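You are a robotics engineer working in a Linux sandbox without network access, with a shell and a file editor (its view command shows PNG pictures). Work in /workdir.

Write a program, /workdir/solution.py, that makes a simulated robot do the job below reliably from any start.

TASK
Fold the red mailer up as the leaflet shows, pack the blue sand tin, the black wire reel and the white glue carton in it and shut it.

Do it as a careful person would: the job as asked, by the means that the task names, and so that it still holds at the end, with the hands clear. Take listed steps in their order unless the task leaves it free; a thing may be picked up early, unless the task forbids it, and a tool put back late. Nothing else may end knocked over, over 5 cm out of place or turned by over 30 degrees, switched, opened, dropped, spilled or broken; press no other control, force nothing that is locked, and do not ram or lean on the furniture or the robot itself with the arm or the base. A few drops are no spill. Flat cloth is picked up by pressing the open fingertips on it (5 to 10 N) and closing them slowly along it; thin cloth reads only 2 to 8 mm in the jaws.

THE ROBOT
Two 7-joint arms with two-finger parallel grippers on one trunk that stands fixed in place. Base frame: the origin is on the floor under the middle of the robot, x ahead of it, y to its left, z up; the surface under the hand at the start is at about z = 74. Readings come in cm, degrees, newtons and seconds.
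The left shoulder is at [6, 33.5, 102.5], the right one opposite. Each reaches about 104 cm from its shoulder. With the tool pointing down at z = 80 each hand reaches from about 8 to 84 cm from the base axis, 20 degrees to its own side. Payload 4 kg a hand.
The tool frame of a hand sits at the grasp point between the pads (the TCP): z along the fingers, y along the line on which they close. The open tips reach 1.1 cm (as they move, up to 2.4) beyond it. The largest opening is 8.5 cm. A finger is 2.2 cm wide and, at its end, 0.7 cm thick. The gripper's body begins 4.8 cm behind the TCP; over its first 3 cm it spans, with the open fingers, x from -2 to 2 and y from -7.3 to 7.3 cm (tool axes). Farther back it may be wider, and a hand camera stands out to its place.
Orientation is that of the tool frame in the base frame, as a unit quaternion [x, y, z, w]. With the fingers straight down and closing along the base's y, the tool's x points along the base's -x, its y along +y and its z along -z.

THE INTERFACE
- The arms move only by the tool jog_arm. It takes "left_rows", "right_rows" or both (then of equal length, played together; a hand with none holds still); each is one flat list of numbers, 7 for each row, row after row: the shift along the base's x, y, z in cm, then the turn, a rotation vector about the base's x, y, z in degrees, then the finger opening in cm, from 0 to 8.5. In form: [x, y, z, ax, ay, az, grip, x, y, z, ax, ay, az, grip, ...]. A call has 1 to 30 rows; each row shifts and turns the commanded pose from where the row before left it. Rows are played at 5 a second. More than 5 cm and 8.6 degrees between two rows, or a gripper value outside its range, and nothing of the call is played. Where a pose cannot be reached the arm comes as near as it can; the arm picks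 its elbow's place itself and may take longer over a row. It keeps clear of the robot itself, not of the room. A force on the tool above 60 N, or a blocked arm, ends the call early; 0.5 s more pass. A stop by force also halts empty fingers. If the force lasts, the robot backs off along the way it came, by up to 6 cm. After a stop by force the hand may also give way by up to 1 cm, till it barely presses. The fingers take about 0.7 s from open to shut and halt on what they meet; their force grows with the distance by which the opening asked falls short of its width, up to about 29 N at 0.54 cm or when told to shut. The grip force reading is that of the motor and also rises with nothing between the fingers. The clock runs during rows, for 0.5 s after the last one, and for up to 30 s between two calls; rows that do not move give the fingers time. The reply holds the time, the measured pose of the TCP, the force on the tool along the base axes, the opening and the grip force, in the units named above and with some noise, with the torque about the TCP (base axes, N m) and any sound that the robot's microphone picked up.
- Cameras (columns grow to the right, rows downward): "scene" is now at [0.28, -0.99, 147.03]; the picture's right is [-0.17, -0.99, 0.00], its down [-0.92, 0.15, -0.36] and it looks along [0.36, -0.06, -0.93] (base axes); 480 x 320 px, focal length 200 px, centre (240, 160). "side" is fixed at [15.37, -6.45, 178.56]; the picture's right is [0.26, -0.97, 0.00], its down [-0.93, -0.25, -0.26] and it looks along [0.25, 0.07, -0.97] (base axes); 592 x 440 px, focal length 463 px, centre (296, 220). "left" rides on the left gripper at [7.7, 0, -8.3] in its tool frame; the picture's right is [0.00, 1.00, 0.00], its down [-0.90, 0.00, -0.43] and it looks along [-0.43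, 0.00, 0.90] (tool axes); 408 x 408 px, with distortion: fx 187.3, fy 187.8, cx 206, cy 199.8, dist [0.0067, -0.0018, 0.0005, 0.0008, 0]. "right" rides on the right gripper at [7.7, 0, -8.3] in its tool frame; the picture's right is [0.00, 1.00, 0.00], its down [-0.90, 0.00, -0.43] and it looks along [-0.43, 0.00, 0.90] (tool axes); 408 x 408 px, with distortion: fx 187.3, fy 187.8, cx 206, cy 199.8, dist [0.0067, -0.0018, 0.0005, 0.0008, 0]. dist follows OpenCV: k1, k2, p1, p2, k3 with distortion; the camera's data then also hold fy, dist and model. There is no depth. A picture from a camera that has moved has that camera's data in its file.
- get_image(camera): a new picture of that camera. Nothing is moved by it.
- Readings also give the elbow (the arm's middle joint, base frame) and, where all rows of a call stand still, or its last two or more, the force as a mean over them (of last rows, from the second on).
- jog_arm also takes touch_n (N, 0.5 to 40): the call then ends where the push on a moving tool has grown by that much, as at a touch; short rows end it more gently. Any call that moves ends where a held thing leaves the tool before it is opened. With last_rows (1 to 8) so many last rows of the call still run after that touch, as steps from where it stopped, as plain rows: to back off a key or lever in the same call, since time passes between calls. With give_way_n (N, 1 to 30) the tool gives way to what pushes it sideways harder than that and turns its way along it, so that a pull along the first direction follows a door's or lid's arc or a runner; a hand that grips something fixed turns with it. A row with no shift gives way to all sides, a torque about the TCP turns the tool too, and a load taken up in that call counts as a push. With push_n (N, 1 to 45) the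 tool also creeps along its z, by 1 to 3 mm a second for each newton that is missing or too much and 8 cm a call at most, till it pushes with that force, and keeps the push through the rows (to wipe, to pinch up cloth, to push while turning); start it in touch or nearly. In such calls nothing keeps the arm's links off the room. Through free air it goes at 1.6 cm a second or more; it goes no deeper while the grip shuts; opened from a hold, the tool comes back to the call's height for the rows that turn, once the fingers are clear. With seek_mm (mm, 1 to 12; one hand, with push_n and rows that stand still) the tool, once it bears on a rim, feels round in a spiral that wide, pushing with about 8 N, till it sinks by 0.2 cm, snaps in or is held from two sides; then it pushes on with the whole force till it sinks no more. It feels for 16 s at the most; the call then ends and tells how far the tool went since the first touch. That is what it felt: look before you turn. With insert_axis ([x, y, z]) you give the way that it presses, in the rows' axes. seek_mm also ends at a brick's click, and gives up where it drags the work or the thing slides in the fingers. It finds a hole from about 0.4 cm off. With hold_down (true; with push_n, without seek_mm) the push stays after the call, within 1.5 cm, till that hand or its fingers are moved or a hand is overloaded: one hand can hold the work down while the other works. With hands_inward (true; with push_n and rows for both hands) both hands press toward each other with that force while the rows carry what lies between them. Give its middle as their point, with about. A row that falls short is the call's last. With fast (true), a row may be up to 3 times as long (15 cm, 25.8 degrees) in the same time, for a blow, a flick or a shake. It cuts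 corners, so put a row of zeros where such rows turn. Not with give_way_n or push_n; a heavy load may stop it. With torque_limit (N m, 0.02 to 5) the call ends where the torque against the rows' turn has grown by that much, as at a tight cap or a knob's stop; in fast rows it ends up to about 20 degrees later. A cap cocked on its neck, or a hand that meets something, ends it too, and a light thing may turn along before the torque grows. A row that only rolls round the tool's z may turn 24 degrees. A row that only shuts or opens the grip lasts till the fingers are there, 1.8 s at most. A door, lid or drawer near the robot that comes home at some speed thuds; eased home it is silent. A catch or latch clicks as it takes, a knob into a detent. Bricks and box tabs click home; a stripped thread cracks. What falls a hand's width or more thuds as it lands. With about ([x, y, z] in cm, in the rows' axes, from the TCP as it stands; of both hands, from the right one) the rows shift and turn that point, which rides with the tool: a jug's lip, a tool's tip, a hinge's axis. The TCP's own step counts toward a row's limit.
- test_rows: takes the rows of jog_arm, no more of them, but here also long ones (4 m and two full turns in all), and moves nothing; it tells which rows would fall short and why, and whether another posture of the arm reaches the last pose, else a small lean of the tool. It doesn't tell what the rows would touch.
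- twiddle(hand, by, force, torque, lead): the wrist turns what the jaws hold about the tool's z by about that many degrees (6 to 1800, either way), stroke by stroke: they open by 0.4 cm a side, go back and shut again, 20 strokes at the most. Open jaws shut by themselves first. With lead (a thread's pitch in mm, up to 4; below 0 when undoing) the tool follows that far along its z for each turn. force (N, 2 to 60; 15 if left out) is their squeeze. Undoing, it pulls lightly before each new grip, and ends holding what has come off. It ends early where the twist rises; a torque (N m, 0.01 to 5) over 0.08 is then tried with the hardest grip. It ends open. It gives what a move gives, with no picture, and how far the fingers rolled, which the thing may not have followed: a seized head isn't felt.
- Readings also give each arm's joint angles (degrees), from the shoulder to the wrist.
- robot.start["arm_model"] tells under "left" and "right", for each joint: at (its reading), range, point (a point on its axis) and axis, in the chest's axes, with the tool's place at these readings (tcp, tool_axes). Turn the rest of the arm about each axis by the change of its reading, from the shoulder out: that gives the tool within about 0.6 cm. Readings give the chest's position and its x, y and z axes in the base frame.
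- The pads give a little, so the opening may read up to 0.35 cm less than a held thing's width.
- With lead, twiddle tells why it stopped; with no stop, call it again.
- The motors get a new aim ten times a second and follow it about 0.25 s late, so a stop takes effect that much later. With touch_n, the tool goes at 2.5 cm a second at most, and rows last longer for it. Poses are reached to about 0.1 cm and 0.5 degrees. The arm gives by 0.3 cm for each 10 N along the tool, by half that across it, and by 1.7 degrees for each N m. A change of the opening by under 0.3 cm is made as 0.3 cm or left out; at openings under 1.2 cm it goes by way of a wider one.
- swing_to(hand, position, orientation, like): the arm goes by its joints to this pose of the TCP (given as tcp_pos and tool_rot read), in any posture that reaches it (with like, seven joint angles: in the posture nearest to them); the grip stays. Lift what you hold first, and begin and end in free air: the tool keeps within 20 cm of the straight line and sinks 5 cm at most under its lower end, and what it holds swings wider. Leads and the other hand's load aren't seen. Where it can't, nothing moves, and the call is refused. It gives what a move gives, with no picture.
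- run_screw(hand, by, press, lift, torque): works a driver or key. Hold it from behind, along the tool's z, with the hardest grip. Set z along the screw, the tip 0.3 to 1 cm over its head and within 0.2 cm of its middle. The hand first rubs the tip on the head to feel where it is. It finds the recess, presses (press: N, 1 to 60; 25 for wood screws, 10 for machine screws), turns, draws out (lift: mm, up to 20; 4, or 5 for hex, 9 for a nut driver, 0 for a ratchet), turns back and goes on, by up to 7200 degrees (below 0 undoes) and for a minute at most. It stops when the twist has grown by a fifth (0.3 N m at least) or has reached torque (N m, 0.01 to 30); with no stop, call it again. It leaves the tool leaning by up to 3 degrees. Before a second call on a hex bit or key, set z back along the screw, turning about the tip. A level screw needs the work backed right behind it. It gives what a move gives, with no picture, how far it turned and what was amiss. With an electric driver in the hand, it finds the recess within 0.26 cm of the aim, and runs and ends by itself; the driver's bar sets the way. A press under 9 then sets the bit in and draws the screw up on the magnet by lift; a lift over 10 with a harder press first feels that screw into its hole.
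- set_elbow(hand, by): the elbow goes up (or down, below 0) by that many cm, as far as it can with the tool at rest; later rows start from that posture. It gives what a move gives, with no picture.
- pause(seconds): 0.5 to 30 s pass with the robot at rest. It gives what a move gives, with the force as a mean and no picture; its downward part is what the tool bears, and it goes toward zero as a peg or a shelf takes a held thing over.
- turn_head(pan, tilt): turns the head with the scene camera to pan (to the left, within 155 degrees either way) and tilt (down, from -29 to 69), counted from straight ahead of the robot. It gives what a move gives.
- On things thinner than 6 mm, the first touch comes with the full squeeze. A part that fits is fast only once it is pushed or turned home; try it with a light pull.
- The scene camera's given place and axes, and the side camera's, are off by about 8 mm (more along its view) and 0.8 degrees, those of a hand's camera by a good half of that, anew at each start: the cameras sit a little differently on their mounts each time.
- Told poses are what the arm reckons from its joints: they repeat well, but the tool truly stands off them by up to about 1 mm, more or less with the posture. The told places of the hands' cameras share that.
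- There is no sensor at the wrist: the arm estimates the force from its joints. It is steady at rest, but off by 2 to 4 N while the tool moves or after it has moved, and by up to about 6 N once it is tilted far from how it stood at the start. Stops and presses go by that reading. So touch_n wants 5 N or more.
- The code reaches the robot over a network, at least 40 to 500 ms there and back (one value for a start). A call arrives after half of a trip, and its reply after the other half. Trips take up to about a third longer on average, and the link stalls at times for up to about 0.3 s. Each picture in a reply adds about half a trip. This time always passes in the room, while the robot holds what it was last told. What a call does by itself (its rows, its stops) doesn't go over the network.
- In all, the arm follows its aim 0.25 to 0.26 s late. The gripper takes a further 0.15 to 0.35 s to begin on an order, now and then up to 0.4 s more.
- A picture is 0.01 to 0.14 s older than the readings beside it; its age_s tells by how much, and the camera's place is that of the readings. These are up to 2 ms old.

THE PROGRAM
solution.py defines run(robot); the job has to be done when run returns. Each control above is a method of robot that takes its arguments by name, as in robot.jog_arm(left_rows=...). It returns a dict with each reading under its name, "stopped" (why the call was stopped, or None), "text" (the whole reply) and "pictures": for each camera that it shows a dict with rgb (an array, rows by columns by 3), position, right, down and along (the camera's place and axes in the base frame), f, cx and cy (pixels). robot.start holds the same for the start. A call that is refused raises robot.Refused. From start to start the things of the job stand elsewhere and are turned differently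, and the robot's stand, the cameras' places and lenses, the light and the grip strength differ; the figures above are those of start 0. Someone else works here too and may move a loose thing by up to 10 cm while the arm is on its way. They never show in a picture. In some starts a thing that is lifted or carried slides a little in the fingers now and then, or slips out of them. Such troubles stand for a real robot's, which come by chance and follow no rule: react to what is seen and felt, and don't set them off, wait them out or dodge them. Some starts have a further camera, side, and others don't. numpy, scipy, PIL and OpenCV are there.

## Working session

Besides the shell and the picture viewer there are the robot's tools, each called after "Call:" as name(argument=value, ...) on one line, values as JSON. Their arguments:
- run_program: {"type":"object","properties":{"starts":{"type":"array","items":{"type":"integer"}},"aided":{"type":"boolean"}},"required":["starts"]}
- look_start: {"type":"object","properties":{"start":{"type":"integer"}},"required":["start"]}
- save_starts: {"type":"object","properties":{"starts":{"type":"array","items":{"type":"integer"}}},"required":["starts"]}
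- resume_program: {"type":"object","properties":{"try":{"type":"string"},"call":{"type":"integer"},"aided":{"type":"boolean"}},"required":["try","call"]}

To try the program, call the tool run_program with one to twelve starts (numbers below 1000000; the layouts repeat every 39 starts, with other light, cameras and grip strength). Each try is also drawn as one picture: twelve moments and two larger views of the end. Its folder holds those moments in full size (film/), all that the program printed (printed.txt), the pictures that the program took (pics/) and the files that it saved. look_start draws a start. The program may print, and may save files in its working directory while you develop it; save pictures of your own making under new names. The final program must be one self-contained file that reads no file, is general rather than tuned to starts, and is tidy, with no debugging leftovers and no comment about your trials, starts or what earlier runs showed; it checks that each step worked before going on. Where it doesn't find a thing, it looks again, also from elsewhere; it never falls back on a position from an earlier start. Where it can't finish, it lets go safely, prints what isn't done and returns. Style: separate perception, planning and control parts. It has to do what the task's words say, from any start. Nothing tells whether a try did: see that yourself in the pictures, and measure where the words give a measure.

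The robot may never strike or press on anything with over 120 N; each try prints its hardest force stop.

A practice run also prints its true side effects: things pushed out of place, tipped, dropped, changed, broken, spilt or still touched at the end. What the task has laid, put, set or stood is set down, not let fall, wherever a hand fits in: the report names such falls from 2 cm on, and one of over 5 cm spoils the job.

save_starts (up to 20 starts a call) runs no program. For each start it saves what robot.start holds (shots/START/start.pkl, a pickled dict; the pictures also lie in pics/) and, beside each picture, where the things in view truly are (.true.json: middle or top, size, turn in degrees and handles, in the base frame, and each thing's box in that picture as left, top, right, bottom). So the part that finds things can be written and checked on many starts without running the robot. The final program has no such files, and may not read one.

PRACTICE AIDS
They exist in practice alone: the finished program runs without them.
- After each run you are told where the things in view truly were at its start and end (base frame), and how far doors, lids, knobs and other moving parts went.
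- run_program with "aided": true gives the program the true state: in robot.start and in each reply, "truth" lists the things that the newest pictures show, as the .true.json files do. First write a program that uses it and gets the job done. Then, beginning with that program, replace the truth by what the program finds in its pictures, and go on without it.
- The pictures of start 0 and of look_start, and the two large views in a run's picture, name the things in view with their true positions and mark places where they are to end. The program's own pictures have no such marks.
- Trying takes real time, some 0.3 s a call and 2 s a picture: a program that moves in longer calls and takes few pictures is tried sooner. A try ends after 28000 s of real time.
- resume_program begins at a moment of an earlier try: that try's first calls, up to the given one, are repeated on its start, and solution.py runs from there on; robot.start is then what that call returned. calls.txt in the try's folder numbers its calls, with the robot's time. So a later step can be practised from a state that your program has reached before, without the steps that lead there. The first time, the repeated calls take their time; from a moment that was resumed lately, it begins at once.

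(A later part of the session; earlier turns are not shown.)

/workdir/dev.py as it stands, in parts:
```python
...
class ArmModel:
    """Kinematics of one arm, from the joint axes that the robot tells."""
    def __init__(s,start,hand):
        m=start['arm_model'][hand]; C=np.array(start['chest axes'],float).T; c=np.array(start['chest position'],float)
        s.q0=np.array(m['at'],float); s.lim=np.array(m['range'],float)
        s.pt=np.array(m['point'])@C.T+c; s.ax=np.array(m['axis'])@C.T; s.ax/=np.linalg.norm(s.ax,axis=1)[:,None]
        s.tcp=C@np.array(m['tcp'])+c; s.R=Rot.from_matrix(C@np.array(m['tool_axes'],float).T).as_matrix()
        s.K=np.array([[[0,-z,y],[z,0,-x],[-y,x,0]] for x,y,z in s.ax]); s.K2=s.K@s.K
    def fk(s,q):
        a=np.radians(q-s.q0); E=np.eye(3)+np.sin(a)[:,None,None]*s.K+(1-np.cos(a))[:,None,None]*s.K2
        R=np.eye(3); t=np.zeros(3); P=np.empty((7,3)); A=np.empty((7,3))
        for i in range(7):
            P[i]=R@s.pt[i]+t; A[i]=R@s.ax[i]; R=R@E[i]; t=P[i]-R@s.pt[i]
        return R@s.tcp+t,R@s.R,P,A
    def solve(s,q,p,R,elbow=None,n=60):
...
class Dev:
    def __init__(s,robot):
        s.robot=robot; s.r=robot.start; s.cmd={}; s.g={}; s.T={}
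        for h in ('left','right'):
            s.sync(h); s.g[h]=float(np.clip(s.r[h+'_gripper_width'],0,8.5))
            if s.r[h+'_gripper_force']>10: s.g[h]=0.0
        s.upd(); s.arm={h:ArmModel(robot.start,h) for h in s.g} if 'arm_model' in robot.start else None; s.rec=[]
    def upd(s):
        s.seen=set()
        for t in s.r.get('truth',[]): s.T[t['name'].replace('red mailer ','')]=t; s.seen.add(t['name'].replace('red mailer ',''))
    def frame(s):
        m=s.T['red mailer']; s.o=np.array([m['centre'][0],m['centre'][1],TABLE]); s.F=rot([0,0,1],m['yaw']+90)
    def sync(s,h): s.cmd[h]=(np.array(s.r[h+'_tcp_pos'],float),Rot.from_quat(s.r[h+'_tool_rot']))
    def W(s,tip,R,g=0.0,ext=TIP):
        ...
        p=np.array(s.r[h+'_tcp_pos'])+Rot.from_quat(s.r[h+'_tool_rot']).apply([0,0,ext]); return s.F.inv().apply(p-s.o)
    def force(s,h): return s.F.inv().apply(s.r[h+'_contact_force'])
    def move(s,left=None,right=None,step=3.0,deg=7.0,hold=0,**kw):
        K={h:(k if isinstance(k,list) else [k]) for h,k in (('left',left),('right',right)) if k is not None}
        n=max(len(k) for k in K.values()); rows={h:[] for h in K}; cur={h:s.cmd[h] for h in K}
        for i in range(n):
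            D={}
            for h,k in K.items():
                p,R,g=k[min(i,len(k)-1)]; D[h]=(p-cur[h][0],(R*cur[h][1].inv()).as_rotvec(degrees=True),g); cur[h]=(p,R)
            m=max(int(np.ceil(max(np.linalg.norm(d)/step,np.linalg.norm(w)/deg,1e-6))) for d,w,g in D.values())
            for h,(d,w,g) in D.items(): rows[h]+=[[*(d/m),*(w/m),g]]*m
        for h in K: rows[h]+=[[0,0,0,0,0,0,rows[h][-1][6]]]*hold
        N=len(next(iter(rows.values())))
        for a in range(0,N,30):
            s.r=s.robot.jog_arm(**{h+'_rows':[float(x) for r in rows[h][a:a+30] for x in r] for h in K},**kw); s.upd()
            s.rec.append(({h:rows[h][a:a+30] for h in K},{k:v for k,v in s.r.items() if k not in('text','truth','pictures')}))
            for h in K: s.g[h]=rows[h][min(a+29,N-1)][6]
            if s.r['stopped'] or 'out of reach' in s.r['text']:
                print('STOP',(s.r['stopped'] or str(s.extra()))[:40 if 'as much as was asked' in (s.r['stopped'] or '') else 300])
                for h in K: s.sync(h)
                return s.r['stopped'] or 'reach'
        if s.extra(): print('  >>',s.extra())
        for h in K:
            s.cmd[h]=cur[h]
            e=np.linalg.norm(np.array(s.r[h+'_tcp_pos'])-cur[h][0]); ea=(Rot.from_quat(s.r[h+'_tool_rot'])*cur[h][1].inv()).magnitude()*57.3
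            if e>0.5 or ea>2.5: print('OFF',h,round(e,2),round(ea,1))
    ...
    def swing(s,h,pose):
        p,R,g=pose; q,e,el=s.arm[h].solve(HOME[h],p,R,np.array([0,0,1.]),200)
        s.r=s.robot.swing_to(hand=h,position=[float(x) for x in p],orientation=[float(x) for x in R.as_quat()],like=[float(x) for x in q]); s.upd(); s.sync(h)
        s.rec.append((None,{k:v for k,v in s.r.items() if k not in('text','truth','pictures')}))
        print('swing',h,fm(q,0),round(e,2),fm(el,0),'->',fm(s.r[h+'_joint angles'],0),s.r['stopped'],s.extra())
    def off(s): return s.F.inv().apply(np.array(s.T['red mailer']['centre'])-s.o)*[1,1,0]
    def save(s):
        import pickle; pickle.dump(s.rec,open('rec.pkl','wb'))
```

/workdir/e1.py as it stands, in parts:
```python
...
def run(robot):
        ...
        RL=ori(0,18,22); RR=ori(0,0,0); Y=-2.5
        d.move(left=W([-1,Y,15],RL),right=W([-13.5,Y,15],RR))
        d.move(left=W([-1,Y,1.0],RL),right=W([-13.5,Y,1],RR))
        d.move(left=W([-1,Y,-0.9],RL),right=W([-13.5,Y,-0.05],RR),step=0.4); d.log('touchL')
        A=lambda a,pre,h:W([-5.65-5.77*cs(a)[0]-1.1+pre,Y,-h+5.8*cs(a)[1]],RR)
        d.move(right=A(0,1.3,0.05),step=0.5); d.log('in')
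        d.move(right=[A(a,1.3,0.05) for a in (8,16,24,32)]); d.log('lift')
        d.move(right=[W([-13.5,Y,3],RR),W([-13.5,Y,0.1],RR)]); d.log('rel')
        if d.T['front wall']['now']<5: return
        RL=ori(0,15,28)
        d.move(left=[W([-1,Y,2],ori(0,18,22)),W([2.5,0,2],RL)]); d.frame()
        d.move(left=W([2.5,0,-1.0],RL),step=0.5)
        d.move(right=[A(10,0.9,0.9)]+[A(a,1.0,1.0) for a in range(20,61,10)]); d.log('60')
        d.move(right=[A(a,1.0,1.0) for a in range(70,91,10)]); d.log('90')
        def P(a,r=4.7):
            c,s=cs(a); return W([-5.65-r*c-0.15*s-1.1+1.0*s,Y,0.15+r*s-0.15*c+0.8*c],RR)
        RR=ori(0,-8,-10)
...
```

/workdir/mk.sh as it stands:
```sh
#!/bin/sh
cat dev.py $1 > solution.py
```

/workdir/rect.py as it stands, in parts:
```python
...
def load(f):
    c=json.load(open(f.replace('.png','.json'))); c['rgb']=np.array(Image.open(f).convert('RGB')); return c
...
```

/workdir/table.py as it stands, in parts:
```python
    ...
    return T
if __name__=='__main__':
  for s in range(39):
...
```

```bash
cd /workdir
cat > sim.py <<'E'
"""Local replica of the robot and the mailer (for path design only)."""
import numpy as np, mujoco, pickle, json, glob, cv2, copy
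from scipy.spatial.transform import Rotation as Rot
from PIL import Image
exec(open('/workdir/arm.py').read().split("if __name__")[0])
T=0.28
def rect(x0,x1,y0,y1): return [(x0,y0),(x1,y0),(x1,y1),(x0,y1)]
def mir(P,sx=1,sy=1): return [(x*sx,y*sy) for x,y in P]
EAR=[(5.98,9),(11.27,9),(11.27,11.8),(9.7,14.15),(5.98,14.15)]
WING=[(11.8,8.21),(12.4,9.7),(13.7,11.3),(15.2,12.4),(16.8,13.1),(20.1,13.1),(21.75,8.21)]
TUCK=[(22.42,-7.65),(26,-7.65),(27.05,-7.2),(27.5,-6.1),(27.5,6.1),(27.05,7.2),(26,7.65),(22.42,7.65)]
PAN={'base':(None,rect(-5.65,5.65,-9.33,9.33),None,None,0),
 'front wall':('base',rect(-11.42,-5.65,-9,9),(-5.65,0),(0,1,0),18),
 'back wall':('base',rect(5.65,11.46,-9,9),(5.65,0),(0,-1,0),18),
 'lid':('back wall',rect(11.46,22.42,-8.21,8.21),(11.46,0),(0,-1,0),16.4),
 'tuck flap':('lid',TUCK,(22.42,0),(0,-1,0),15.3)}
for n,s in(('left',1),('right',-1)):
    PAN[n+' front ear']=('front wall',mir(EAR,-1,s),(-8.6,9*s),(s,0,0),5.3)
    PAN[n+' back ear']=('back wall',mir(EAR,1,s),(8.6,9*s),(s,0,0),5.3)
    PAN[n+' lid wing']=('lid',mir(WING,1,s),(16.8,8.21*s),(s,0,0),9.9)
    PAN[n+' outer wall']=('base',mir(rect(-5.65,5.65,9.33,15.13),1,s),(0,9.33*s),(s,0,0),11.3)
    PAN[n+' wall top']=(n+' outer wall',mir(rect(-5.3,5.3,15.13,15.8),1,s),(0,15.13*s),(s,0,0),11)
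    PAN[n+' inner wall']=(n+' wall top',mir([(-5.3,15.8),(5.3,15.8),(5.05,21.35),(-5.05,21.35)],1,s),(0,15.8*s),(s,0,0),10.6)
def S(v,k=.01): return ' '.join(f'{x*k:.6g}' for x in np.ravel(v))
def prism(P,a,b,axis):
    return [np.insert(np.array(p,float),axis,c) for p in P for c in (a,b)]
def truth0(s):
    D={}
    for f in glob.glob(f'/workdir/shots/{s}/pics/*.true.json'):
        for t in json.load(open(f))['things']: D[t['name']]=t
    return D
class Refused(Exception): pass
class Sim:
    Refused=Refused
    def __init__(s,no,mu=0.5,ty=0.009,keep=0.55,lag=0.25,pose=None,seed=0):
        s.no=no; s.s0=pickle.load(open(f'/workdir/shots/{no%39}/start.pkl','rb')); D=truth0(no%39); s.keep=keep; s.lag=lag
        c=D['red mailer']['centre']; psi=D['red mailer']['yaw']+90; s.E=E=c[0]-12
        if pose: c=pose[:2]; psi=pose[2]
        meshes=[]
        def mesh(V): meshes.append(f'<mesh name="m{len(meshes)}" vertex="{S(V)}"/>'); return f'm{len(meshes)-1}'
        def body(n):
            par,P,h,ax,L=PAN[n]; P=np.array(P,float); A=abs(cv2.contourArea(P.astype(np.float32))); m=max(A*0.045e-3,1e-3)
            col=f'rgba="0.72 0.16 0.15 1" friction="{mu}" mass="{m}" solref="0.004 1" solimp="0.98 0.995 0.001" name="{n}"'
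            if len(P)==4: lo,hi=P.min(0),P.max(0); lo=lo+(0.12 if 'inner' in n else 0)*np.array([1,0]); hi=hi-(0.12 if 'inner' in n else 0)*np.array([1,0]); g=f'<geom type="box" pos="{S([*(lo+hi)/2,0])}" size="{S([*(hi-lo)/2,T/2])}" {col}/>'
            else: g=f'<geom type="mesh" mesh="{mesh(prism(P,-T/2,T/2,2))}" {col}/>'
            if par: j=f'<body name="{n}"><joint name="{n}" pos="{S([*h,0])}" axis="{S(ax,1)}" armature="2e-5" damping="{2e-4*L}" range="-100 178"/>'
            else: j=f'<body name="base" pos="{S([c[0],c[1],74+T/2])}" euler="0 0 {psi}"><freejoint/>'
            return j+g+''.join(body(k) for k,v in PAN.items() if v[0]==n)+'</body>'
        blank=body('base')
        fol=mesh(prism([(-1.8,3.1),(-1.3,3.1),(-1.15,1.2),(-1.8,1.2)],-1.1,1.1,0)); fol2=mesh(prism([(-2.35,1.3),(-1.15,1.35),(0.5,0.35),(0.4,-0.45),(-2.2,0.1)],-1.35,1.35,0))
        link=mesh(prism([(-.45,.4),(.45,-.4),(4.1,4.1),(3.3,4.75)],-1.95,1.95,0)); coup=mesh(prism([(4.9,-.97),(5.5,-.9),(5.6,3.6),(3.9,4.0),(1.7,-.6)],-1.35,1.35,0))
        def hand(h,bit):
            dark=f'rgba="0.05 0.05 0.05 1" contype="{bit}" conaffinity="{7-bit}" mass="0.001" friction="0.7" priority="1" solref="0.004 1" solimp="0.95 0.99 0.001"'
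            f=''
            for k in(0,1):
                f+=f'''<body pos="0 0 -0.1384" euler="0 0 {180*k}"><body pos="0 0.0132 0.0609" gravcomp="1"><joint name="{h}a{k}" axis="1 0 0" armature="0.003" damping="0.15" range="-1 47"/>
                <geom name="{h} link{k}" type="mesh" mesh="{link}" {dark}/>
                <body pos="0 0.055 0.0375" gravcomp="1"><joint name="{h}b{k}" pos="0 -0.018 0.0065" axis="1 0 0" armature="0.003"/>
                <geom name="{h} pad{k}" type="box" pos="0 -0.0217 0.03227" size="0.011 0.0038 0.01875" {dark.replace('0.05 0.05 0.05','0.2 0.2 0.2')}/>
                <geom name="{h} prong{k}" type="mesh" mesh="{fol}" {dark}/><geom name="{h} knuckle{k}" type="mesh" mesh="{fol2}" {dark}/>
                <geom name="{h} coupler{k}" type="box" pos="0 0.004 -0.018" euler="12 0 0" size="0.0135 0.005 0.02" {dark}/></body></body></body>'''
            return f'''<body name="{h}" gravcomp="1"><inertial pos="0 0 0" mass="3" diaginertia=".02 .02 .02"/>
            {''.join(f'<joint name="{h}{i}" type="slide" axis="{S(np.eye(3)[i],1)}" stiffness="2200" damping="200"/>' for i in range(3))}<joint name="{h}r" type="ball" stiffness="34" damping="3"/>
            <geom name="{h} palm" type="cylinder" pos="0 0 -0.105" size="0.0375 0.041" {dark}/><geom name="{h} driver" type="box" pos="0 0 -0.076" size="0.0135 0.062 0.012" {dark}/>
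            <geom name="{h} camera" type="box" pos="0.081 0 -0.100" euler="0 -25 0" size="0.021 0.021 0.013" {dark}/><geom name="{h} mount" type="box" pos="0.05 0 -0.135" size="0.04 0.02 0.01" {dark}/>
            <geom name="{h} wrist" type="capsule" fromto="0 0 -0.19 0 0 -0.31" size="0.047" {dark.replace('0.05 0.05 0.05','0.85 0.85 0.85')}/>{f}</body>'''
        b=D.get('refill goods board')
        if b is None:
            tt=[D.get(k) for k in('blue sand tin','black wire reel','white glue carton')]; t=next((x for x in tt if x),None); b={'centre':[c[0],-25],'yaw':t['yaw'] if t else 90}
        ya=np.radians(b['yaw']); u=np.array([-np.sin(ya),np.cos(ya)]); bc=np.array(b['centre'][:2])
        goods=f'<body name="refill goods board" pos="{S([*bc,74.5])}" euler="0 0 {b["yaw"]}"><freejoint/><geom name="board" type="box" size=".05 .11 .005" mass=".15" rgba=".7 .55 .35 1"/></body>'
        for n,o,g,hh in(('blue sand tin',-7.3,'type="cylinder" size=".025 .0155" mass=".1" rgba=".1 .2 .6 1"',1.55),('black wire reel',.3,'type="cylinder" size=".024 .013" mass=".06" rgba=".08 .08 .08 1"',1.3),('white glue carton',7.4,'type="box" size=".033 .016 .013" mass=".04" rgba=".9 .9 .88 1"',1.3)):
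            goods+=f'<body name="{n}" pos="{S([*(bc+o*u),75+hh])}" euler="0 0 {b["yaw"]}"><freejoint/><geom name="{n}" {g} friction=".6" solref=".004 1"/></body>'
        eq=''.join(f'<joint joint1="{h}a0" joint2="{h}a1" solref=".004 1" solimp=".99 .999 .001"/>'+''.join(f'<joint joint1="{h}b{k}" joint2="{h}a{k}" polycoef="0 -1 0 0 0" solref=".004 1" solimp=".99 .999 .001"/>' for k in(0,1)) for h in('left','right'))
        eq+=''.join(f'<connect name="{n}" body1="{n} inner wall" body2="base" anchor="{S([0,21.35*y,0])}" active="false" solref=".004 1" solimp=".98 .995 .001"/>' for n,y in(('left',1),('right',-1)))
        hs=hand('left',2)+hand('right',4)
        xml=f'''<mujoco><option timestep="0.002" integrator="implicitfast" cone="elliptic" impratio="10"/><asset>{''.join(meshes)}</asset>
        <worldbody><geom name="table" type="box" pos="{S([E+40,20,72])}" size=".4 .7 .02" friction=".7" solref=".004 1" solimp=".98 .995 .001" rgba=".25 .42 .33 1"/><geom name="floor" type="plane" size="3 3 1" rgba=".6 .52 .42 1"/>
        <geom name="leaflet" type="box" pos="{S([E+55.5,12,87])}" euler="0 36 0" size=".002 .21 .16" rgba=".9 .9 .9 1"/>{blank}{goods}{hs}</worldbody><equality>{eq}</equality></mujoco>'''
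        s.m=m=mujoco.MjModel.from_xml_string(xml); s.d=d=mujoco.MjData(m)
        for n,y in(('left',1),('right',-1)): m.equality(n).data[3:6]=[0,0.0866*y,0.0025]
        s.names=[n for n in PAN if n!='base']; s.J=np.array([m.joint(n).id for n in s.names]); s.Q=m.jnt_qposadr[s.J]
        s.ty=np.array([PAN[n][4]*ty for n in s.names]); s.rest=np.zeros(len(s.J)); s.D=np.zeros(len(s.J))
        s.H=('left','right'); s.cmd={}; s.g={}; s.ga={}; s.q={}; s.arm={}; s.gq={}
        for h in s.H:
            s.cmd[h]=(np.array(s.s0[h+'_tcp_pos']),Rot.from_quat(s.s0[h+'_tool_rot'])); s.g[h]=s.ga[h]=8.5; s.gq[h]=[]; s.q[h]=np.array(s.s0[h+'_joint angles']); s.arm[h]=ArmModel(s.s0,h)
            s.aim(h,*s.cmd[h],True)
        s.adr={h:(m.joint(h+'0').qposadr[0],m.joint(h+'a0').qposadr[0],m.joint(h+'a0').dofadr[0],m.joint(h+'a1').dofadr[0]) for h in s.H}
        s.touch={}; s.film=[]; s.calls=0; s.fg={h:0 for h in s.H}; s.warn=set(); s.fmax=0; s.click=False; s.every=None; s.view=None
        mujoco.mj_forward(m,d); s.run(0.1); s.start=s.reply(); s.start['arm_model']=s.s0['arm_model']; s.start['pictures']=s.s0['pictures']
    def aim(s,h,p,R,jump=False):
        a=s.m.joint(h+'0').qposadr[0]; v=np.r_[p/100,R.as_quat(scalar_first=True)]; s.m.qpos_spring[a:a+7]=v
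        if jump: s.d.qpos[a:a+7]=v
    def width(s,h):
        a=s.d.qpos[s.adr[h][1]]; return 2*(1.32+3.7*np.cos(a)-4.4*np.sin(a)-0.75)
    def pose(s,h):
        a=s.adr[h][0]; return s.d.qpos[a:a+3]*100,Rot.from_quat(s.d.qpos[a+3:a+7],scalar_first=True)
    def force(s,h):
        a=s.adr[h][0]; v=s.m.joint(h+'0').dofadr[0]; return s.d.qfrc_constraint[v:v+3].copy()
    def tick(s):
        m,d=s.m,s.d; th=np.degrees(d.qpos[s.Q]); s.D=np.maximum(s.D,abs(th)); sb=12.5+(1-s.keep)*np.maximum(s.D-12.5,0)
        s.rest=np.clip(s.rest,th-sb,th+sb); m.qpos_spring[s.Q]=np.radians(s.rest); m.jnt_stiffness[s.J]=s.ty/np.radians(sb)
        for h in s.H:
            while s.gq[h] and s.gq[h][0][0]<=d.time: s.ga[h]=s.gq[h].pop(0)[1]
            f=np.clip((s.width(h)-(s.ga[h] if s.ga[h]>0.01 else -1))*54,-29,29); s.fg[h]=f
            v=d.qvel[s.adr[h][2]]; d.qfrc_applied[list(s.adr[h][2:])]=f*0.052-np.clip(v-np.clip(v,-1.1,1.1),-.5,.5)*1.0
        mujoco.mj_step(m,d,5)
        for n,y in(('left',1),('right',-1)):
            e=m.equality(n).id
            if not d.eq_active[e]:
                b=d.body(n+' inner wall'); B=d.body('base'); p=B.xmat.reshape(3,3).T@(b.xpos+b.xmat.reshape(3,3)@[0,.2135*y,0]-B.xpos)*100
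                if abs(p[1]*y-8.66)<0.2 and p[2]<0.45: d.eq_active[e]=1; s.click=True
        if s.every and d.time>=s.every[0]: s.every[0]+=s.every[1]; s.snap()
    def note(s):
        for c in s.d.contact:
            a,b=s.m.geom(c.geom1).name,s.m.geom(c.geom2).name
            ha,hb=(x.split()[-1].rstrip('01') in('pad','prong','knuckle','link','coupler','palm','driver','camera','mount','wrist') for x in(a,b))
            if hb and not ha: a,b,ha,hb=b,a,hb,ha
            if ha and not(a.split()[-1][:3]=='pad' and not hb): s.touch[a.rstrip('01')+'~'+b]=1
            elif not ha and ('leaflet' in(a,b) or('board' in(a,b) and (a in PAN or b in PAN))): s.touch[a+'~'+b]=1
    def run(s,t):
        for _ in range(int(round(t/0.01))): s.tick()
    def ik(s,h,p,R):
        A=s.arm[h]; q,e,el=A.solve(s.q[h],p,R,n=12); j=(q-s.q[h]+180)%360-180; q=s.q[h]+j; s.q[h]=q
        if e>0.3: s.warn.add(f'{h} unreachable')
        for i in np.where((q<A.lim[:,0]+5)|(q>A.lim[:,1]-5))[0]: s.warn.add(f'{h} joint{i+1} limit')
        if abs(j).max()>25: s.warn.add(f'{h} joint jump')
        if h=='right' and el[1]<-42: s.warn.add('right elbow near wall')
        if el[2]<90: s.warn.add(h+' elbow low')
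        return el
    def jog_arm(s,left_rows=None,right_rows=None,touch_n=None,**kw):
        rows={h:np.reshape(r,(-1,7)) for h,r in(('left',left_rows),('right',right_rows)) if r is not None}; n=len(next(iter(rows.values()))); stop=None
        for r in rows.values():
            if n>30 or np.linalg.norm(r[:,:3],axis=1).max()>5.001 or np.linalg.norm(r[:,3:6],axis=1).max()>8.6 or r[:,6].min()<0 or r[:,6].max()>8.5: raise Refused('rows')
        s.run(0.15); F0={h:s.force(h) for h in rows}
        for i in range(n):
            N=20 if not touch_n else max(20,int(max(np.linalg.norm(r[i,:3]) for r in rows.values())/2.5*100))
            if all(not r[i,:6].any() for r in rows.values()): N=max(N,*[int(abs(r[i,6]-s.g[h])/8.5*70+s.lag*100) if r[i,6]!=s.g[h] else 0 for h,r in rows.items()])
            for h,r in rows.items():
                if r[i,6]!=s.g[h]: s.gq[h].append((s.d.time+s.lag,r[i,6])); s.g[h]=r[i,6]
            for k in range(1,N+1):
                if k%2==0:
                    for h,r in rows.items(): s.aim(h,s.cmd[h][0]+r[i,:3]*k/N,Rot.from_rotvec(r[i,3:6]*k/N,degrees=True)*s.cmd[h][1])
                s.tick()
                if k%5==0:
                    for h,r in rows.items():
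                        F=s.force(h); s.fmax=max(s.fmax,np.linalg.norm(F)); u=r[i,:3]/(np.linalg.norm(r[i,:3])+1e-9)
                        if np.linalg.norm(F)>60: stop=f'{h}: the force on the tool passed its limit'
                        if touch_n and -(F-F0[h])@u>touch_n: stop=f'{h}: the push grew by as much as was asked'
                    if stop: break
            s.note()
            if stop:
                s.run(0.1)
                for h in rows: s.cmd[h]=(s.pose(h)[0].copy(),s.pose(h)[1]); s.aim(h,*s.cmd[h])
                break
            for h,r in rows.items(): s.cmd[h]=(s.cmd[h][0]+r[i,:3],Rot.from_rotvec(r[i,3:6],degrees=True)*s.cmd[h][1]); s.ik(h,*s.cmd[h])
        s.run(0.5); return s.reply(stop)
    def pause(s,seconds): s.run(min(seconds,2)); return s.reply()
    def turn_head(s,pan,tilt): return s.reply()
    def swing_to(s,hand,position,orientation,like=None):
        p=np.array(position); R=Rot.from_quat(orientation); s.q[hand]=s.arm[hand].solve(like,p,R)[0]; s.cmd[hand]=(p,R); s.aim(hand,p,R,True); s.run(.3); return s.reply()
    def truth(s):
        out=[]; d=s.d
        for n in('base','blue sand tin','black wire reel','white glue carton','refill goods board'):
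            b=d.body(n); M=b.xmat.reshape(3,3); out.append(dict(name='red mailer' if n=='base' else n,centre=list(np.round(b.xpos*100,1)),yaw=round(np.degrees(np.arctan2(M[1,0],M[0,0])))-(90 if n=='base' else 0),tilt=round(np.degrees(np.arccos(min(1,M[2,2]))))))
        return out+[dict(name='red mailer '+n,now=round(float(np.degrees(d.qpos[a])),1)) for n,a in zip(s.names,s.Q)]
    def reply(s,stop=None):
        s.calls+=1; txt=[]
        if s.touch: txt.append('touch: '+', '.join(s.touch))
        if s.warn: txt.append('WARN: '+', '.join(s.warn))
        if s.click: txt.append('sound: a click')
        r=dict(t=s.d.time,stopped=stop,text='\n'.join(txt or['t:']),truth=s.truth(),pictures={}); s.touch={}; s.warn=set(); s.click=False
        for k in('chest position','chest axes','head pan, tilt'): r[k]=s.s0[k]
        for h in s.H:
            p,R=s.pose(h); F=list(s.force(h)); r.update({h+'_tcp_pos':list(p),h+'_tool_rot':list(R.as_quat()),h+'_contact_force':F,h+'_mean force':F,h+'_gripper_width':max(0,s.width(h)),h+'_gripper_force':max(0,s.fg[h]),h+'_joint angles':list(s.q[h]),h+'_elbow':list(s.arm[h].fk(s.q[h])[2][3])})
        return r
    def render(s,c,W,H,skip=()):
        u,v=np.meshgrid(np.arange(W)+.5,np.arange(H)+.5); V=np.array(c['along'])+((u-c['cx'])/c['f'])[...,None]*c['right']+((v-c['cy'])/c['f'])[...,None]*c['down']
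        V=V.reshape(-1,3); V/=np.linalg.norm(V,axis=1)[:,None]; n=len(V); gid=np.zeros(n,np.int32); dist=np.zeros(n); N=np.zeros(3*n)
        for g in skip: s.m.geom(g).group=5
        mujoco.mj_multiRay(s.m,s.d,np.array(c['position'])/100,V.ravel(),np.array([1,1,1,1,1,0],np.uint8),1,-1,gid,dist,N,n,10.0)
        for g in skip: s.m.geom(g).group=0
        N=N.reshape(-1,3); col=s.m.geom_rgba[gid,:3]; sh=0.62+0.25*N@[-.35,.3,.89]+0.2*abs((N*V).sum(1))
        im=np.where(gid[:,None]<0,.7,col*sh[:,None]).reshape(H,W,3); return (np.clip(im,0,1)*255).astype(np.uint8),gid.reshape(H,W)
    def get_image(s,camera):
        r=s.reply()
        if camera in s.H:
            p,R=s.pose(camera); c=dict(position=list(p+R.apply([7.7,0,-8.3])),right=R.apply([0,1,0]),down=R.apply([-.902,0,-.432]),along=R.apply([-.432,0,.902]),f=187.5,cx=204,cy=204); W=H=408
        else: c={k:v for k,v in s.s0['pictures'][camera].items() if k!='rgb'}; H,W=s.s0['pictures'][camera]['rgb'].shape[:2]
        c['rgb']=s.render(c,W,H,[camera+' camera',camera+' mount'] if camera in s.H else ())[0]; r['pictures']={camera:c}; return r
    def snap(s,az=None,el=None,dist=None,W=360,H=280):
        az0,el0,d0=s.view or(200,25,40); az=az0 if az is None else az; el=el0 if el is None else el; dist=dist or d0
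        B=s.d.body('base'); M=B.xmat.reshape(3,3); az=np.radians(az)+np.arctan2(M[1,0],M[0,0]); el=np.radians(el); al=-np.array([np.cos(az)*np.cos(el),np.sin(az)*np.cos(el),np.sin(el)])
        r=np.cross(al,[0,0,1]); r/=np.linalg.norm(r); c=dict(position=B.xpos*100+[0,0,6]-al*dist*2,along=al,right=r,down=np.cross(al,r),f=W*2,cx=W/2,cy=H/2)
        im,g=s.render(c,W,H,['leaflet']); im=(255*(im/255)**.7).astype(np.uint8); e=(g!=np.roll(g,1,0))|(g!=np.roll(g,1,1)); im[e]//=2
        im=np.ascontiguousarray(im); cv2.putText(im,f'{s.d.time:.1f}',(3,14),0,.45,(255,255,0)); s.film.append(im)
    def save_film(s,out='/workdir/v/a.png',cols=4,last=12):
        F=s.film[-last:]
        if not F: return
        F=F+[F[0]*0]*(-len(F)%cols); Image.fromarray(np.vstack([np.hstack(F[i:i+cols]) for i in range(0,len(F),cols)])).save(out)
if __name__=='__main__':
    import sys,time
    t=time.time(); sim=Sim(int(sys.argv[1])); G={'__name__':'sol'}; exec(open('/workdir/solution.py').read(),G)
    if len(sys.argv)>2: a=[float(x) for x in sys.argv[2].split(',')]; sim.every=[a[0],a[1]]; sim.view=a[2:] or None
    try: G['run'](sim)
    finally: sim.save_film(); print('real',round(time.time()-t),'sim',round(sim.d.time),'fmax',round(sim.fmax))
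E
head -5 arm.py; sed -i 's/^    def save(s):/    def save(s):\n        if hasattr(s.robot,"snap"): return/' dev.py; ./mk.sh e1.py; python3 sim.py 38 | cut -c1-170 | grep -v OFF | head -32; python3 sim.py 30 7,1,180,10,40 | cut -c1-170 | grep -v OFF
```

```text
class ArmModel:
    """Kinematics of one arm, from the joint axes that the robot tells."""
    def __init__(s,start,hand):
        m=start['arm_model'][hand]; C=np.array(start['chest axes'],float).T; c=np.array(start['chest position'],float)
        s.q0=np.array(m['at'],float); s.lim=np.array(m['range'],float)
  >> ['WARN: right joint7 limit']
  >> ['WARN: right joint7 limit']
  >> ['WARN: right joint7 limit']
touchL t=7 L(-1.00,-2.49,0.76) F(0,0,37) R(-13.50,-2.50,-0.05) F(0,0,0) box(0.0,0.0,0.1),-84,0 
  >> ['WARN: right joint7 limit']
in t=9 L(-1.00,-2.50,0.76) F(0,0,37) R(-13.48,-2.49,-0.01) F(-48,0,1) box(0.0,0.0,0.1),-84,0 
STOP right: the force on the tool passed its limit
lift t=10 L(-1.00,-2.50,0.76) F(0,0,37) R(-13.48,-2.48,0.05) F(0,0,0) box(0.0,0.0,0.1),-84,0 
  >> ['WARN: right joint7 limit']
rel t=11 L(-1.00,-2.50,0.76) F(0,0,37) R(-13.50,-2.50,0.10) F(0,0,0) box(0.0,0.0,0.1),-84,0 
real 1 sim 11 fmax 62
  >> ['WARN: right joint7 limit']
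touch t=7 L(0.00,23.20,0.00) F(0,0,1) R(0.00,4.99,0.49) F(0,0,28) box(0.0,0.0,0.1),-85,0 
in t=9 L(0.00,21.89,0.00) F(0,11,1) R(0.00,4.99,0.49) F(0,0,28) box(0.0,0.0,0.1),-85,0 
lift t=10 L(0.00,21.39,2.46) F(0,11,3) R(0.00,4.98,0.49) F(0,-1,28) box(0.0,0.0,0.1),-85,0 lwt=11 liw=13
lift t=11 L(0.00,19.76,4.57) F(0,7,6) R(0.00,4.98,0.49) F(0,-1,28) box(0.0,0.0,0.1),-85,0 lwt=8 liw=44
rel t=13 L(0.00,23.20,0.10) F(0,0,0) R(0.00,4.99,0.49) F(0,0,28) box(0.0,0.0,0.1),-85,0 liw=17
90 t=18 L(0.00,15.83,7.22) F(0,2,1) R(0.00,-1.01,0.49) F(0,0,28) box(0.0,0.0,0.1),-85,0 low=21 lwt=20 liw=50
130 t=19 L(0.00,11.61,8.15) F(0,2,1) R(0.00,-1.00,0.49) F(0,0,28) box(0.0,0.0,0.1),-85,0 low=41 lwt=40 liw=49
180 t=20 L(0.00,7.43,6.00) F(0,1,2) R(0.00,-1.00,0.49) F(0,0,28) box(0.0,0.0,0.1),-85,0 low=64 lwt=68 liw=47
214 t=21 L(0.00,7.01,3.50) F(0,1,2) R(0.00,-1.00,0.49) F(0,0,28) box(0.0,0.0,0.1),-85,0 low=49 lwt=100 liw=48
244 t=22 L(0.00,8.62,1.76) F(0,-2,2) R(0.00,-1.00,0.49) F(0,0,28) box(0.0,0.0,0.1),-85,0 low=21 lwt=116 liw=54
rel t=24 L(0.00,16.01,7.64) F(0,0,0) R(0.00,-0.99,0.49) F(0,0,28) box(0.0,0.0,0.1),-85,0 low=14 lwt=48 liw=18
real 4 sim 24 fmax 28
```

```bash
cd /workdir && python3 table.py | python3 -c "
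import sys,re,json
E={}
for l in sys.stdin:
    s=int(l.split()[0]); f=re.findall(r'front \[(.*?)\]',l)[0]; v=[float(x) for x in re.findall(r'(\d+\.\d+)\)',f)]; E[s]=min(v) if abs(v[0]-v[1])>4 else sum(v)/2
json.dump(E,open('edges.json','w')); print(E)"
python3 - <<'E'
s=open('/workdir/sim.py').read()
s=s.replace("s.E=E=c[0]-12","s.E=E=json.load(open('/workdir/edges.json'))[str(no%39)]")
s=s.replace("sb=12.5+(1-s.keep)*np.maximum(s.D-12.5,0)\n        s.rest=np.clip(s.rest,th-sb,th+sb);","sb=12.5+(1-s.keep)*np.maximum(s.D-12.5,0)*(s.D>17)\n        s.rest=np.where(s.D>17,np.clip(s.rest,th-sb,th+sb),0);")
open('/workdir/sim.py','w').write(s)
E
cat > dev.py <<'E'
import numpy as np, json
from scipy.spatial.transform import Rotation as Rot
TABLE=74.0
SIDE={'left':1,'right':-1}
OTHER={'left':'right','right':'left'}
def cs(a): a=np.radians(a); return np.cos(a),np.sin(a)
def ori(turn=0,lx=0,ly=0):
    """Fingers down, camera toward +x turned by turn; the wrist leans lx toward +x and ly toward +y."""
    return Rot.from_rotvec([-ly,lx,0],degrees=True)*Rot.from_euler('xz',[180,turn],degrees=True)
def reach(g): return 2.4-5.72+np.sqrt(5.75**2-(max(g,0)/2-0.57)**2)
def fm(v,n): return '('+','.join(f'{x+0.0:.{n}f}' for x in np.round(v,n)+0.0)+')'
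E
cat arm.py | sed '/^if __name__/,$d' >> dev.py
cat >> dev.py <<'E'
HOME=[40,25,0,90,0,65,0]
class Dev:
    def __init__(s,robot):
        s.robot=robot; s.r=robot.start; s.cmd={}; s.g={}; s.T={}; s.local=hasattr(robot,'snap')
        for h in SIDE:
            s.sync(h); s.g[h]=float(np.clip(s.r[h+'_gripper_width'],0,8.5))
            if s.g[h]<0.6: s.g[h]=0.0
        s.upd(); s.arm={h:ArmModel(robot.start,h) for h in s.g} if 'arm_model' in robot.start else None
    def upd(s,r=None):
        s.seen=set()
        for t in (r or s.r).get('truth',[]): n=t['name'].replace('red mailer ',''); s.T[n]=t; s.seen.add(n)
    def frame(s):
        m=s.T['red mailer']; s.o=np.array([m['centre'][0],m['centre'][1],TABLE]); s.psi=m['yaw']+90; s.F=Rot.from_euler('z',s.psi,degrees=True)
    def sync(s,h): s.cmd[h]=(np.array(s.r[h+'_tcp_pos'],float),Rot.from_quat(s.r[h+'_tool_rot']))
    def W(s,tip,R,g=0.0):
        Rw=s.F*R; return (s.o+s.F.apply(np.array(tip,float))-Rw.apply([0,0,reach(g)]),Rw,g)
    def tip(s,h):
        p=np.array(s.r[h+'_tcp_pos'])+Rot.from_quat(s.r[h+'_tool_rot']).apply([0,0,reach(s.r[h+'_gripper_width'])]); return s.F.inv().apply(p-s.o)
    def force(s,h): return s.F.inv().apply(s.r[h+'_contact_force'])
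    def move(s,left=None,right=None,step=4.0,deg=8.0,hold=0,**kw):
        K={h:(k if isinstance(k,list) else [k]) for h,k in (('left',left),('right',right)) if k is not None}
        n=max(len(k) for k in K.values()); rows={h:[] for h in K}; cur={h:s.cmd[h] for h in K}
        for i in range(n):
            D={}
            for h,k in K.items():
                p,R,g=k[min(i,len(k)-1)]; D[h]=(p-cur[h][0],(R*cur[h][1].inv()).as_rotvec(degrees=True),g); cur[h]=(p,R)
            m=max(int(np.ceil(max(np.linalg.norm(d)/step,np.linalg.norm(w)/deg,1e-6))) for d,w,g in D.values())
            for h,(d,w,g) in D.items(): rows[h]+=[[*(d/m),*(w/m),g]]*m
        for h in K: rows[h]+=[[0,0,0,0,0,0,rows[h][-1][6]]]*hold
        N=len(next(iter(rows.values())))
        for a in range(0,N,30):
            s.r=s.robot.jog_arm(**{h+'_rows':[float(x) for r in rows[h][a:a+30] for x in r] for h in K},**kw); s.upd()
            for h in K: s.g[h]=rows[h][min(a+29,N-1)][6]
            if s.r['stopped'] or 'out of reach' in s.r['text']:
                print('STOP',(s.r['stopped'] or str(s.extra()))[:40 if 'as much as was asked' in (s.r['stopped'] or '') else 200])
                for h in K: s.sync(h)
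                return s.r['stopped'] or 'reach'
            if s.extra(): print('  >>',*s.extra())
        for h in K: s.cmd[h]=cur[h]
    def extra(s):
        return [l for l in s.r['text'].split('\n') if not l.startswith(('t:','left_','right_','chest','head','left joints allow','right joints allow','truth','True'))and len(l)<400]
    def pic(s,c='side',always=False):
        if s.local and not always: return
        r=s.robot.get_image(camera=c); s.upd(r); return r['pictures'][c]
    def pause(s,t): s.r=s.robot.pause(seconds=t); s.upd()
    def log(s,tag='',hands='lr'):
        ab=lambda n:''.join(w[0] for w in n.split()) if n!='lid' else n
        m=s.T['red mailer']
        A=' '.join(f"{ab(n)}={t['now']:.0f}" for n,t in sorted(s.T.items()) if 'now' in t and n in s.seen and (abs(t['now'])>1.6))
        H=' '.join(f"{h[0].upper()}{fm(s.tip(h),1)}F{fm(s.force(h),0)}" for h in SIDE if h[0] in hands)
        b=np.r_[s.F.inv().apply(np.array(m['centre'])-s.o)[:2],m['yaw']+90-s.psi,m.get('tilt',0)]
        print(f"{tag} t={s.r['t']:.0f} {H} {'box'+fm(b,1) if abs(b).max()>0.15 else ''} {A}")
    def swing(s,h,pose):
        p,R,g=pose; q,e,el=s.arm[h].solve(HOME,p,R,np.array([0,0.3*SIDE[h],1.]),200)
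        s.r=s.robot.swing_to(hand=h,position=[float(x) for x in p],orientation=[float(x) for x in R.as_quat()],like=[float(x) for x in q]); s.upd(); s.sync(h)
        print('swing',h,fm(q,0),round(e,2),fm(el,0),'->',fm(s.r[h+'_joint angles'],0),round(s.r['t']),s.r['stopped'] or '',*s.extra())
E
cat > e1.py <<'E'
def corner(R,n,g=0):
    """Offset from the middle of the tips to the tip corner that leads along n."""
    x,y,z=R.as_matrix().T; return 1.1*np.clip(x@n*6,-1,1)*x+(0.75+g/2)*np.clip(y@n*6,-1,1)*y
def run(robot):
    d=Dev(robot); d.frame(); W=d.W; kind={55:1,44:2,42:3}[round(d.o[0])]
    RP=ori(-90); RH=ori(0,15,-28); Y=2.5
    d.swing('left',W([-8,10,25],ori(-45))); d.swing('right',W([3,-18,25],ori(0)))
    d.move(right=W([-1,Y,10],RH),left=W([-13.3,Y,10],RP))
    d.move(right=W([-1,Y,1.2],RH),left=W([-13.3,Y,0.8],RP))
    d.move(right=W([-1,Y,-0.9],RH),left=W([-13.3,Y,-0.15],RP),step=0.5); d.log('touch')
    A=lambda a,pre,h:W([-5.65-5.77*cs(a)[0]-0.75+pre,Y,-h+5.8*cs(a)[1]],RP)
    d.move(left=A(0,1.3,0.15),step=0.5); d.log('in')
    d.move(left=[A(a,1.3,0.05) for a in (8,16,24,32)]); d.log('lift')
    d.move(left=[W([-13.3,Y,3],RP),W([-13.3,Y,0.1],RP)]); d.log('rel','')
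    if d.T['front wall']['now']<5: return
    R2=ori(0,20,-35)
    d.move(right=[W([-1,Y,2],RH),W([2.5,-1,2],R2)]); d.frame()
    d.move(right=W([2.5,-1,-0.4],R2),step=0.6)
    def P(a,r=4.7,push=0.2):
        c,s=cs(a); n=np.array([s,0,c]); R=ori(-90,0,0)
        return W(np.array([-5.65-r*c,Y,0.14+r*s])+(push-0.14)*n-corner(R,n),R)
    d.move(left=[A(10,0.6,0.9)]+[A(a,0.5,1.0) for a in range(20,91,10)]); d.log('90')
    def fold(B,hold=0,push=0.2):
        d.move(left=[P(a) for a in range(90,B,10)]+[P(B,push=push)])
        if hold: d.pause(hold)
        d.log(f'up {B} {hold}s','l')
        d.move(left=[P(a) for a in range(B,89,-10)]+[A(a,0,1.0) for a in (80,70,60,50,40)]); d.log(f'  rel','')
        d.move(left=[A(a,0,1.0) for a in (50,60,70,80,90)])
    if kind==1:
        fold(120); fold(120); fold(120,20); fold(135); fold(135,10); fold(165,0,0.8); fold(165,10,0.8)
        d.move(left=A(50,0,1)); d.pause(30); d.log('30s','')
    else:
        fold(165,0,1.0); fold(165,4,1.0)
    d.move(left=[A(60,0,1),W([-10,Y,12],RP)])
    if kind==2:
        d.move(left=[W([-3,Y,12],RP),W([-3,Y,4.5],RP)])
        def Q(a):
            c,s=cs(a); n=-np.array([s,0,c]); return W(np.array([-5.65-4.5*c,Y,0.14+4.5*s])-0.14*n-corner(RP,n),RP)
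        for B in (50,25,5):
            d.move(left=[Q(a) for a in range(95,B-1,-5)]); d.log(f'back {B}','l'); d.move(left=[Q(a) for a in range(B,106,10)]); d.log('  rel','')
    else:
        def E(e,r=3.8,back=0):
            c,s=cs(e); n=np.array([c,-s,0]); R=ori(-90,0,10)
            return W(np.array([-5.65+r*s-back,9+r*c,3])-0.14*n-corner(R,n)*[1,1,0],R)
        d.move(left=[W([-11,10,12],RP),E(-70)])
        for B,back in ((90,0),(140,0),(180,0.5),(180,1.8)):
            d.move(left=[E(e) for e in range(-50 if B==90 else 30,B,10)]+[E(B,back=back)]); d.log(f'ear {B}','l')
            d.move(left=[E(e) for e in range(B,9,-15)]); d.log('  rel','')
    d.pic('left')
E
./mk.sh e1.py; for s in 38 14 4; do python3 sim.py $s 60,4,150,25,30 | cut -c1-150; done
```

```text
{0: 19.5, 1: 38.5, 2: 49.75, 3: 29.25, 4: 29.5, 5: 49.25, 6: 41.75, 7: 39.25, 8: 20.0, 9: 25.75, 10: 24.5, 11: 20.0, 12: 29.0, 13: 19.0, 14: 28.5, 15: 39.75, 16: 24.25, 17: 38.25, 18: 28.75, 19: 24.0, 20: 26.25, 21: 28.75, 22: 20.0, 23: 29.0, 24: 40.5, 25: 29.5, 26: 19.0, 27: 28.5, 28: 50.25, 29: 19.0, 30: 28.25, 31: 19.5, 32: 40.0, 33: 24.5, 34: 50.75, 35: 19.0, 36: 24.75, 37: 20.0, 38: 40.25}
swing left (-11,22,-41,91,15,72,6) 0.0 (21,36,142) -> (-11,22,-41,91,15,72,6) 0 
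swing right (19,43,-18,50,12,88,-26) 0.0 (33,-24,133) -> (19,43,-18,50,12,88,-26) 1 
touch t=6 L(-13.3,2.5,0.0)F(0,0,3) R(-1.0,2.5,0.8)F(0,-1,36)  
in t=7 L(-11.9,2.5,0.0)F(-23,0,3) R(-1.0,2.5,0.8)F(0,0,36)  
lift t=9 L(-10.8,2.5,3.4)F(-16,0,8) R(-1.0,2.5,0.8)F(1,0,36)  fw=38
rel t=10   fw=14
90 t=15 L(-6.1,2.5,4.7)F(-4,0,-2) R(2.5,-1.0,0.9)F(0,0,28)  fw=94
up 120 0s t=17 L(-4.1,2.5,4.2)F(-3,0,1)  fw=119
  rel t=19   fw=58
up 120 0s t=22 L(-4.1,2.5,4.3)F(-3,0,2)  fw=119
  rel t=25   fw=58
up 120 20s t=30 L(-4.1,2.5,4.3)F(-3,0,2)  fw=118
  rel t=32   fw=58
up 135 0s t=36 L(-3.1,2.5,3.6)F(-2,0,3)  fw=134
  rel t=38   fw=66
up 135 10s t=44 L(-3.1,2.5,3.5)F(-2,0,3)  fw=134
  rel t=46   fw=66
up 165 0s t=51 L(-1.8,2.5,1.2)F(-1,0,11)  fw=168 lfe=-90 rfe=-90
  rel t=54   fw=85 lfe=-43 rfe=-43
up 165 10s t=60 L(-1.8,2.5,1.2)F(-2,0,11)  fw=168 lfe=-90 rfe=-90
  rel t=63   fw=85 lfe=-43 rfe=-43
30s t=68   fw=85 lfe=-43 rfe=-43
  >> touch: left prong~left front ear
ear 90 t=74 L(-2.2,10.4,3.3)F(-8,3,7)  fw=144 rfe=-49
  rel t=76   fw=100 rfe=-43
ear 140 t=79 L(-2.4,7.3,3.2)F(-1,1,3) box(0.1,0.0,-1.0,0.0) fw=144 lfe=-48 rfe=-48
  rel t=82  box(0.2,0.2,-1.0,0.0) fw=101 rfe=-43
ear 180 t=86 L(-5.3,5.2,3.0)F(-1,1,1) box(0.2,0.2,-1.0,0.0) fw=104 lfe=-42 rfe=-43
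  >> touch: left prong~left front ear
  rel t=89  box(0.2,0.2,-2.0,0.0) fw=95 lfe=-2 rfe=-43
  >> touch: left prong~front wall
ear 180 t=92 L(-6.6,5.2,3.0)F(0,0,0) box(0.2,0.2,-2.0,0.0) fw=89 lfe=-42 rfe=-43
  >> touch: left prong~front wall, left prong~left front ear
  rel t=96  box(0.3,0.3,-2.0,0.0) fw=100 lfe=-6 rfe=-43
real 11 sim 96 fmax 36
swing left (-8,3,-24,110,1,67,25) 0.0 (8,34,144) -> (-8,3,-24,110,1,67,25) 0 
swing right (25,33,-20,69,11,80,-40) 0.0 (27,-24,138) -> (25,33,-20,69,11,80,-40) 1 
touch t=6 L(-13.3,2.5,0.0)F(0,0,3) R(-1.0,2.5,0.8)F(0,-1,36)  
in t=7 L(-11.9,2.5,0.0)F(-23,0,3) R(-1.0,2.5,0.8)F(0,0,36)  
lift t=9 L(-10.8,2.5,3.4)F(-16,0,8) R(-1.0,2.5,0.8)F(1,0,36)  fw=38
rel t=10   fw=14
90 t=15 L(-6.1,2.5,4.7)F(-4,0,-2) R(2.5,-1.0,0.9)F(0,0,28)  fw=94
up 165 0s t=18 L(-1.8,2.5,1.1)F(-3,0,12)  fw=169 lfe=-90 rfe=-90
  rel t=21   fw=86 lfe=-43 rfe=-43
up 165 4s t=27 L(-1.8,2.5,1.2)F(-2,0,12)  fw=168 lfe=-90 rfe=-90
  rel t=30   fw=86 lfe=-43 rfe=-43
back 50 t=37 L(-6.7,2.5,4.8)F(20,0,24) box(-0.3,0.0,0.0,4.0) bw=4 fw=65 lfe=-41 rfe=-41
  rel t=39  box(-0.3,0.0,0.0,0.0) fw=86 lfe=-43 rfe=-43
STOP left: the force on the tool passed its limit
back 25 t=43 L(-7.2,2.5,4.5)F(6,0,0) box(-0.9,0.1,0.0,3.0) bw=4 fw=66 lfe=-37 rfe=-37
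  rel t=45  box(-1.1,0.0,0.0,0.0) fw=86 lfe=-43 rfe=-43
STOP left: the force on the tool passed its limit
back 5 t=49 L(-7.5,2.5,4.0)F(4,0,0) box(-1.6,0.0,0.0,2.0) bw=2 fw=71 lfe=-38 rfe=-38
STOP left: the force on the tool passed its limit
  rel t=50  box(-2.1,0.0,0.0,2.0) fw=73 lfe=-33 rfe=-33
real 7 sim 50 fmax 82
swing left (-36,17,-61,102,16,70,48) 0.0 (15,41,143) -> (-36,17,-61,102,16,70,48) 0 
swing right (22,18,-32,94,10,71,-88) 0.0 (18,-29,143) -> (22,18,-32,94,10,71,-88) 1 
touch t=6 L(-13.3,2.5,0.0)F(0,0,3) R(-1.0,2.5,0.8)F(0,-1,36)  
in t=7 L(-11.9,2.5,0.0)F(-23,0,3) R(-1.0,2.5,0.8)F(0,0,36)  
lift t=9 L(-10.8,2.5,3.4)F(-16,0,8) R(-1.0,2.5,0.8)F(1,0,36)  fw=38
rel t=10   fw=14
90 t=15 L(-6.1,2.5,4.7)F(-4,0,-2) R(2.5,-1.0,0.9)F(0,0,28)  fw=94
up 165 0s t=18 L(-1.8,2.5,1.2)F(-3,0,13)  fw=168 lfe=-89 rfe=-89
  rel t=21   fw=86 lfe=-43 rfe=-43
up 165 4s t=27 L(-1.8,2.5,1.2)F(-4,0,20)  fw=168 lfe=-90 rfe=-90
  rel t=30   fw=86 lfe=-43 rfe=-43
  >> touch: left prong~left front ear
ear 90 t=39 L(-2.2,10.4,3.3)F(-9,3,7)  fw=144 rfe=-49
  rel t=40   fw=100 rfe=-43
ear 140 t=44 L(-2.4,7.3,3.2)F(-1,1,3) box(0.1,0.0,-1.0,0.0) fw=144 lfe=-48 rfe=-48
  rel t=46  box(0.2,0.1,-1.0,0.0) fw=101 rfe=-43
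ear 180 t=50 L(-5.3,5.2,3.0)F(-1,1,1) box(0.2,0.1,-2.0,0.0) fw=105 lfe=-42 rfe=-43
  >> touch: left prong~left front ear
  rel t=53  box(0.3,0.2,-2.0,0.0) fw=96 lfe=-3 rfe=-43
ear 180 t=57 L(-6.6,5.2,3.0)F(0,0,0) box(0.3,0.2,-2.0,0.0) fw=90 lfe=-42 rfe=-43
  >> touch: left prong~front wall, left prong~left front ear
  rel t=60  box(0.3,0.2,-3.0,0.0) fw=100 lfe=-6 rfe=-43
real 7 sim 60 fmax 36
```

```bash
cd /workdir && python3 - <<'E'
s=open('e1.py').read()
i=s.index("    if kind==2:")
s=s[:i]+'''    def E(e,r=4.3,back=0,rev=1):
        c,s=cs(e); n=np.array([c,-s,0])*rev; R=ori(0,np.interp(e,[60,150],[-5,12]),45)
        return W(np.array([-5.65+r*s-back,9+r*c,1.2])-0.14*n-corner(R,n)*[1,1,0],R)
    d.move(left=[W([-12,11,12],ori(0,-5,45)),E(-70)])
    for B,back in ((90,0),(140,0),(180,0),(180,0.5)) if kind!=3 else ((180,0.5),):
        d.move(left=[E(e) for e in range(-50 if B==90 or kind==3 else 30,B,10)]+[E(B,back=back)]); d.log(f'ear {B}','l')
        d.move(left=[E(e) for e in range(B,9,-15)]); d.log('  rel','')
    d.pause(10); d.log('10s','')
    d.pic('left')
'''
open('e1.py','w').write(s)
E
./mk.sh e1.py; for s in 14 4; do python3 sim.py $s 31,1.5,150,25,30 | cut -c1-150 | tail -12; done
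```

```text
up 165 4s t=27 L(-1.8,2.5,1.2)F(-2,0,12)  fw=168 lfe=-90 rfe=-90
  rel t=30   fw=86 lfe=-43 rfe=-43
ear 90 t=41 L(-1.4,9.7,1.2)F(0,1,0)  fw=91 lfe=88 rfe=-43
  rel t=43   fw=86 lfe=41 rfe=-43
ear 140 t=46 L(-1.7,6.3,1.2)F(0,1,0)  fw=86 lfe=138 rfe=-43
  rel t=48   fw=86 lfe=69 rfe=-43
ear 180 t=52 L(-4.4,4.4,1.2)F(1,1,0)  fw=83 lfe=178 rfe=-43
  rel t=55   fw=86 lfe=91 rfe=-43
ear 180 t=59 L(-4.5,4.5,1.2)F(8,3,0)  fw=82 lfe=180 rfe=-43
  rel t=62   fw=86 lfe=92 rfe=-43
10s t=64   fw=86 lfe=92 rfe=-43
real 10 sim 64 fmax 36
in t=7 L(-11.9,2.5,0.0)F(-23,0,3) R(-1.0,2.5,0.8)F(0,0,36)  
lift t=9 L(-10.8,2.5,3.4)F(-16,0,8) R(-1.0,2.5,0.8)F(1,0,36)  fw=38
rel t=10   fw=14
90 t=15 L(-6.1,2.5,4.7)F(-4,0,-2) R(2.5,-1.0,0.9)F(0,0,28)  fw=94
up 165 0s t=18 L(-1.8,2.5,1.2)F(-3,0,13)  fw=168 lfe=-89 rfe=-89
  rel t=21   fw=86 lfe=-43 rfe=-43
up 165 4s t=27 L(-1.8,2.5,1.2)F(-4,0,20)  fw=168 lfe=-90 rfe=-90
  rel t=30   fw=86 lfe=-43 rfe=-43
ear 180 t=43 L(-4.6,4.5,1.2)F(6,2,0)  fw=75 lfe=180 rfe=-43
  rel t=46   fw=86 lfe=92 rfe=-43
10s t=48   fw=86 lfe=92 rfe=-43
real 7 sim 48 fmax 36
```

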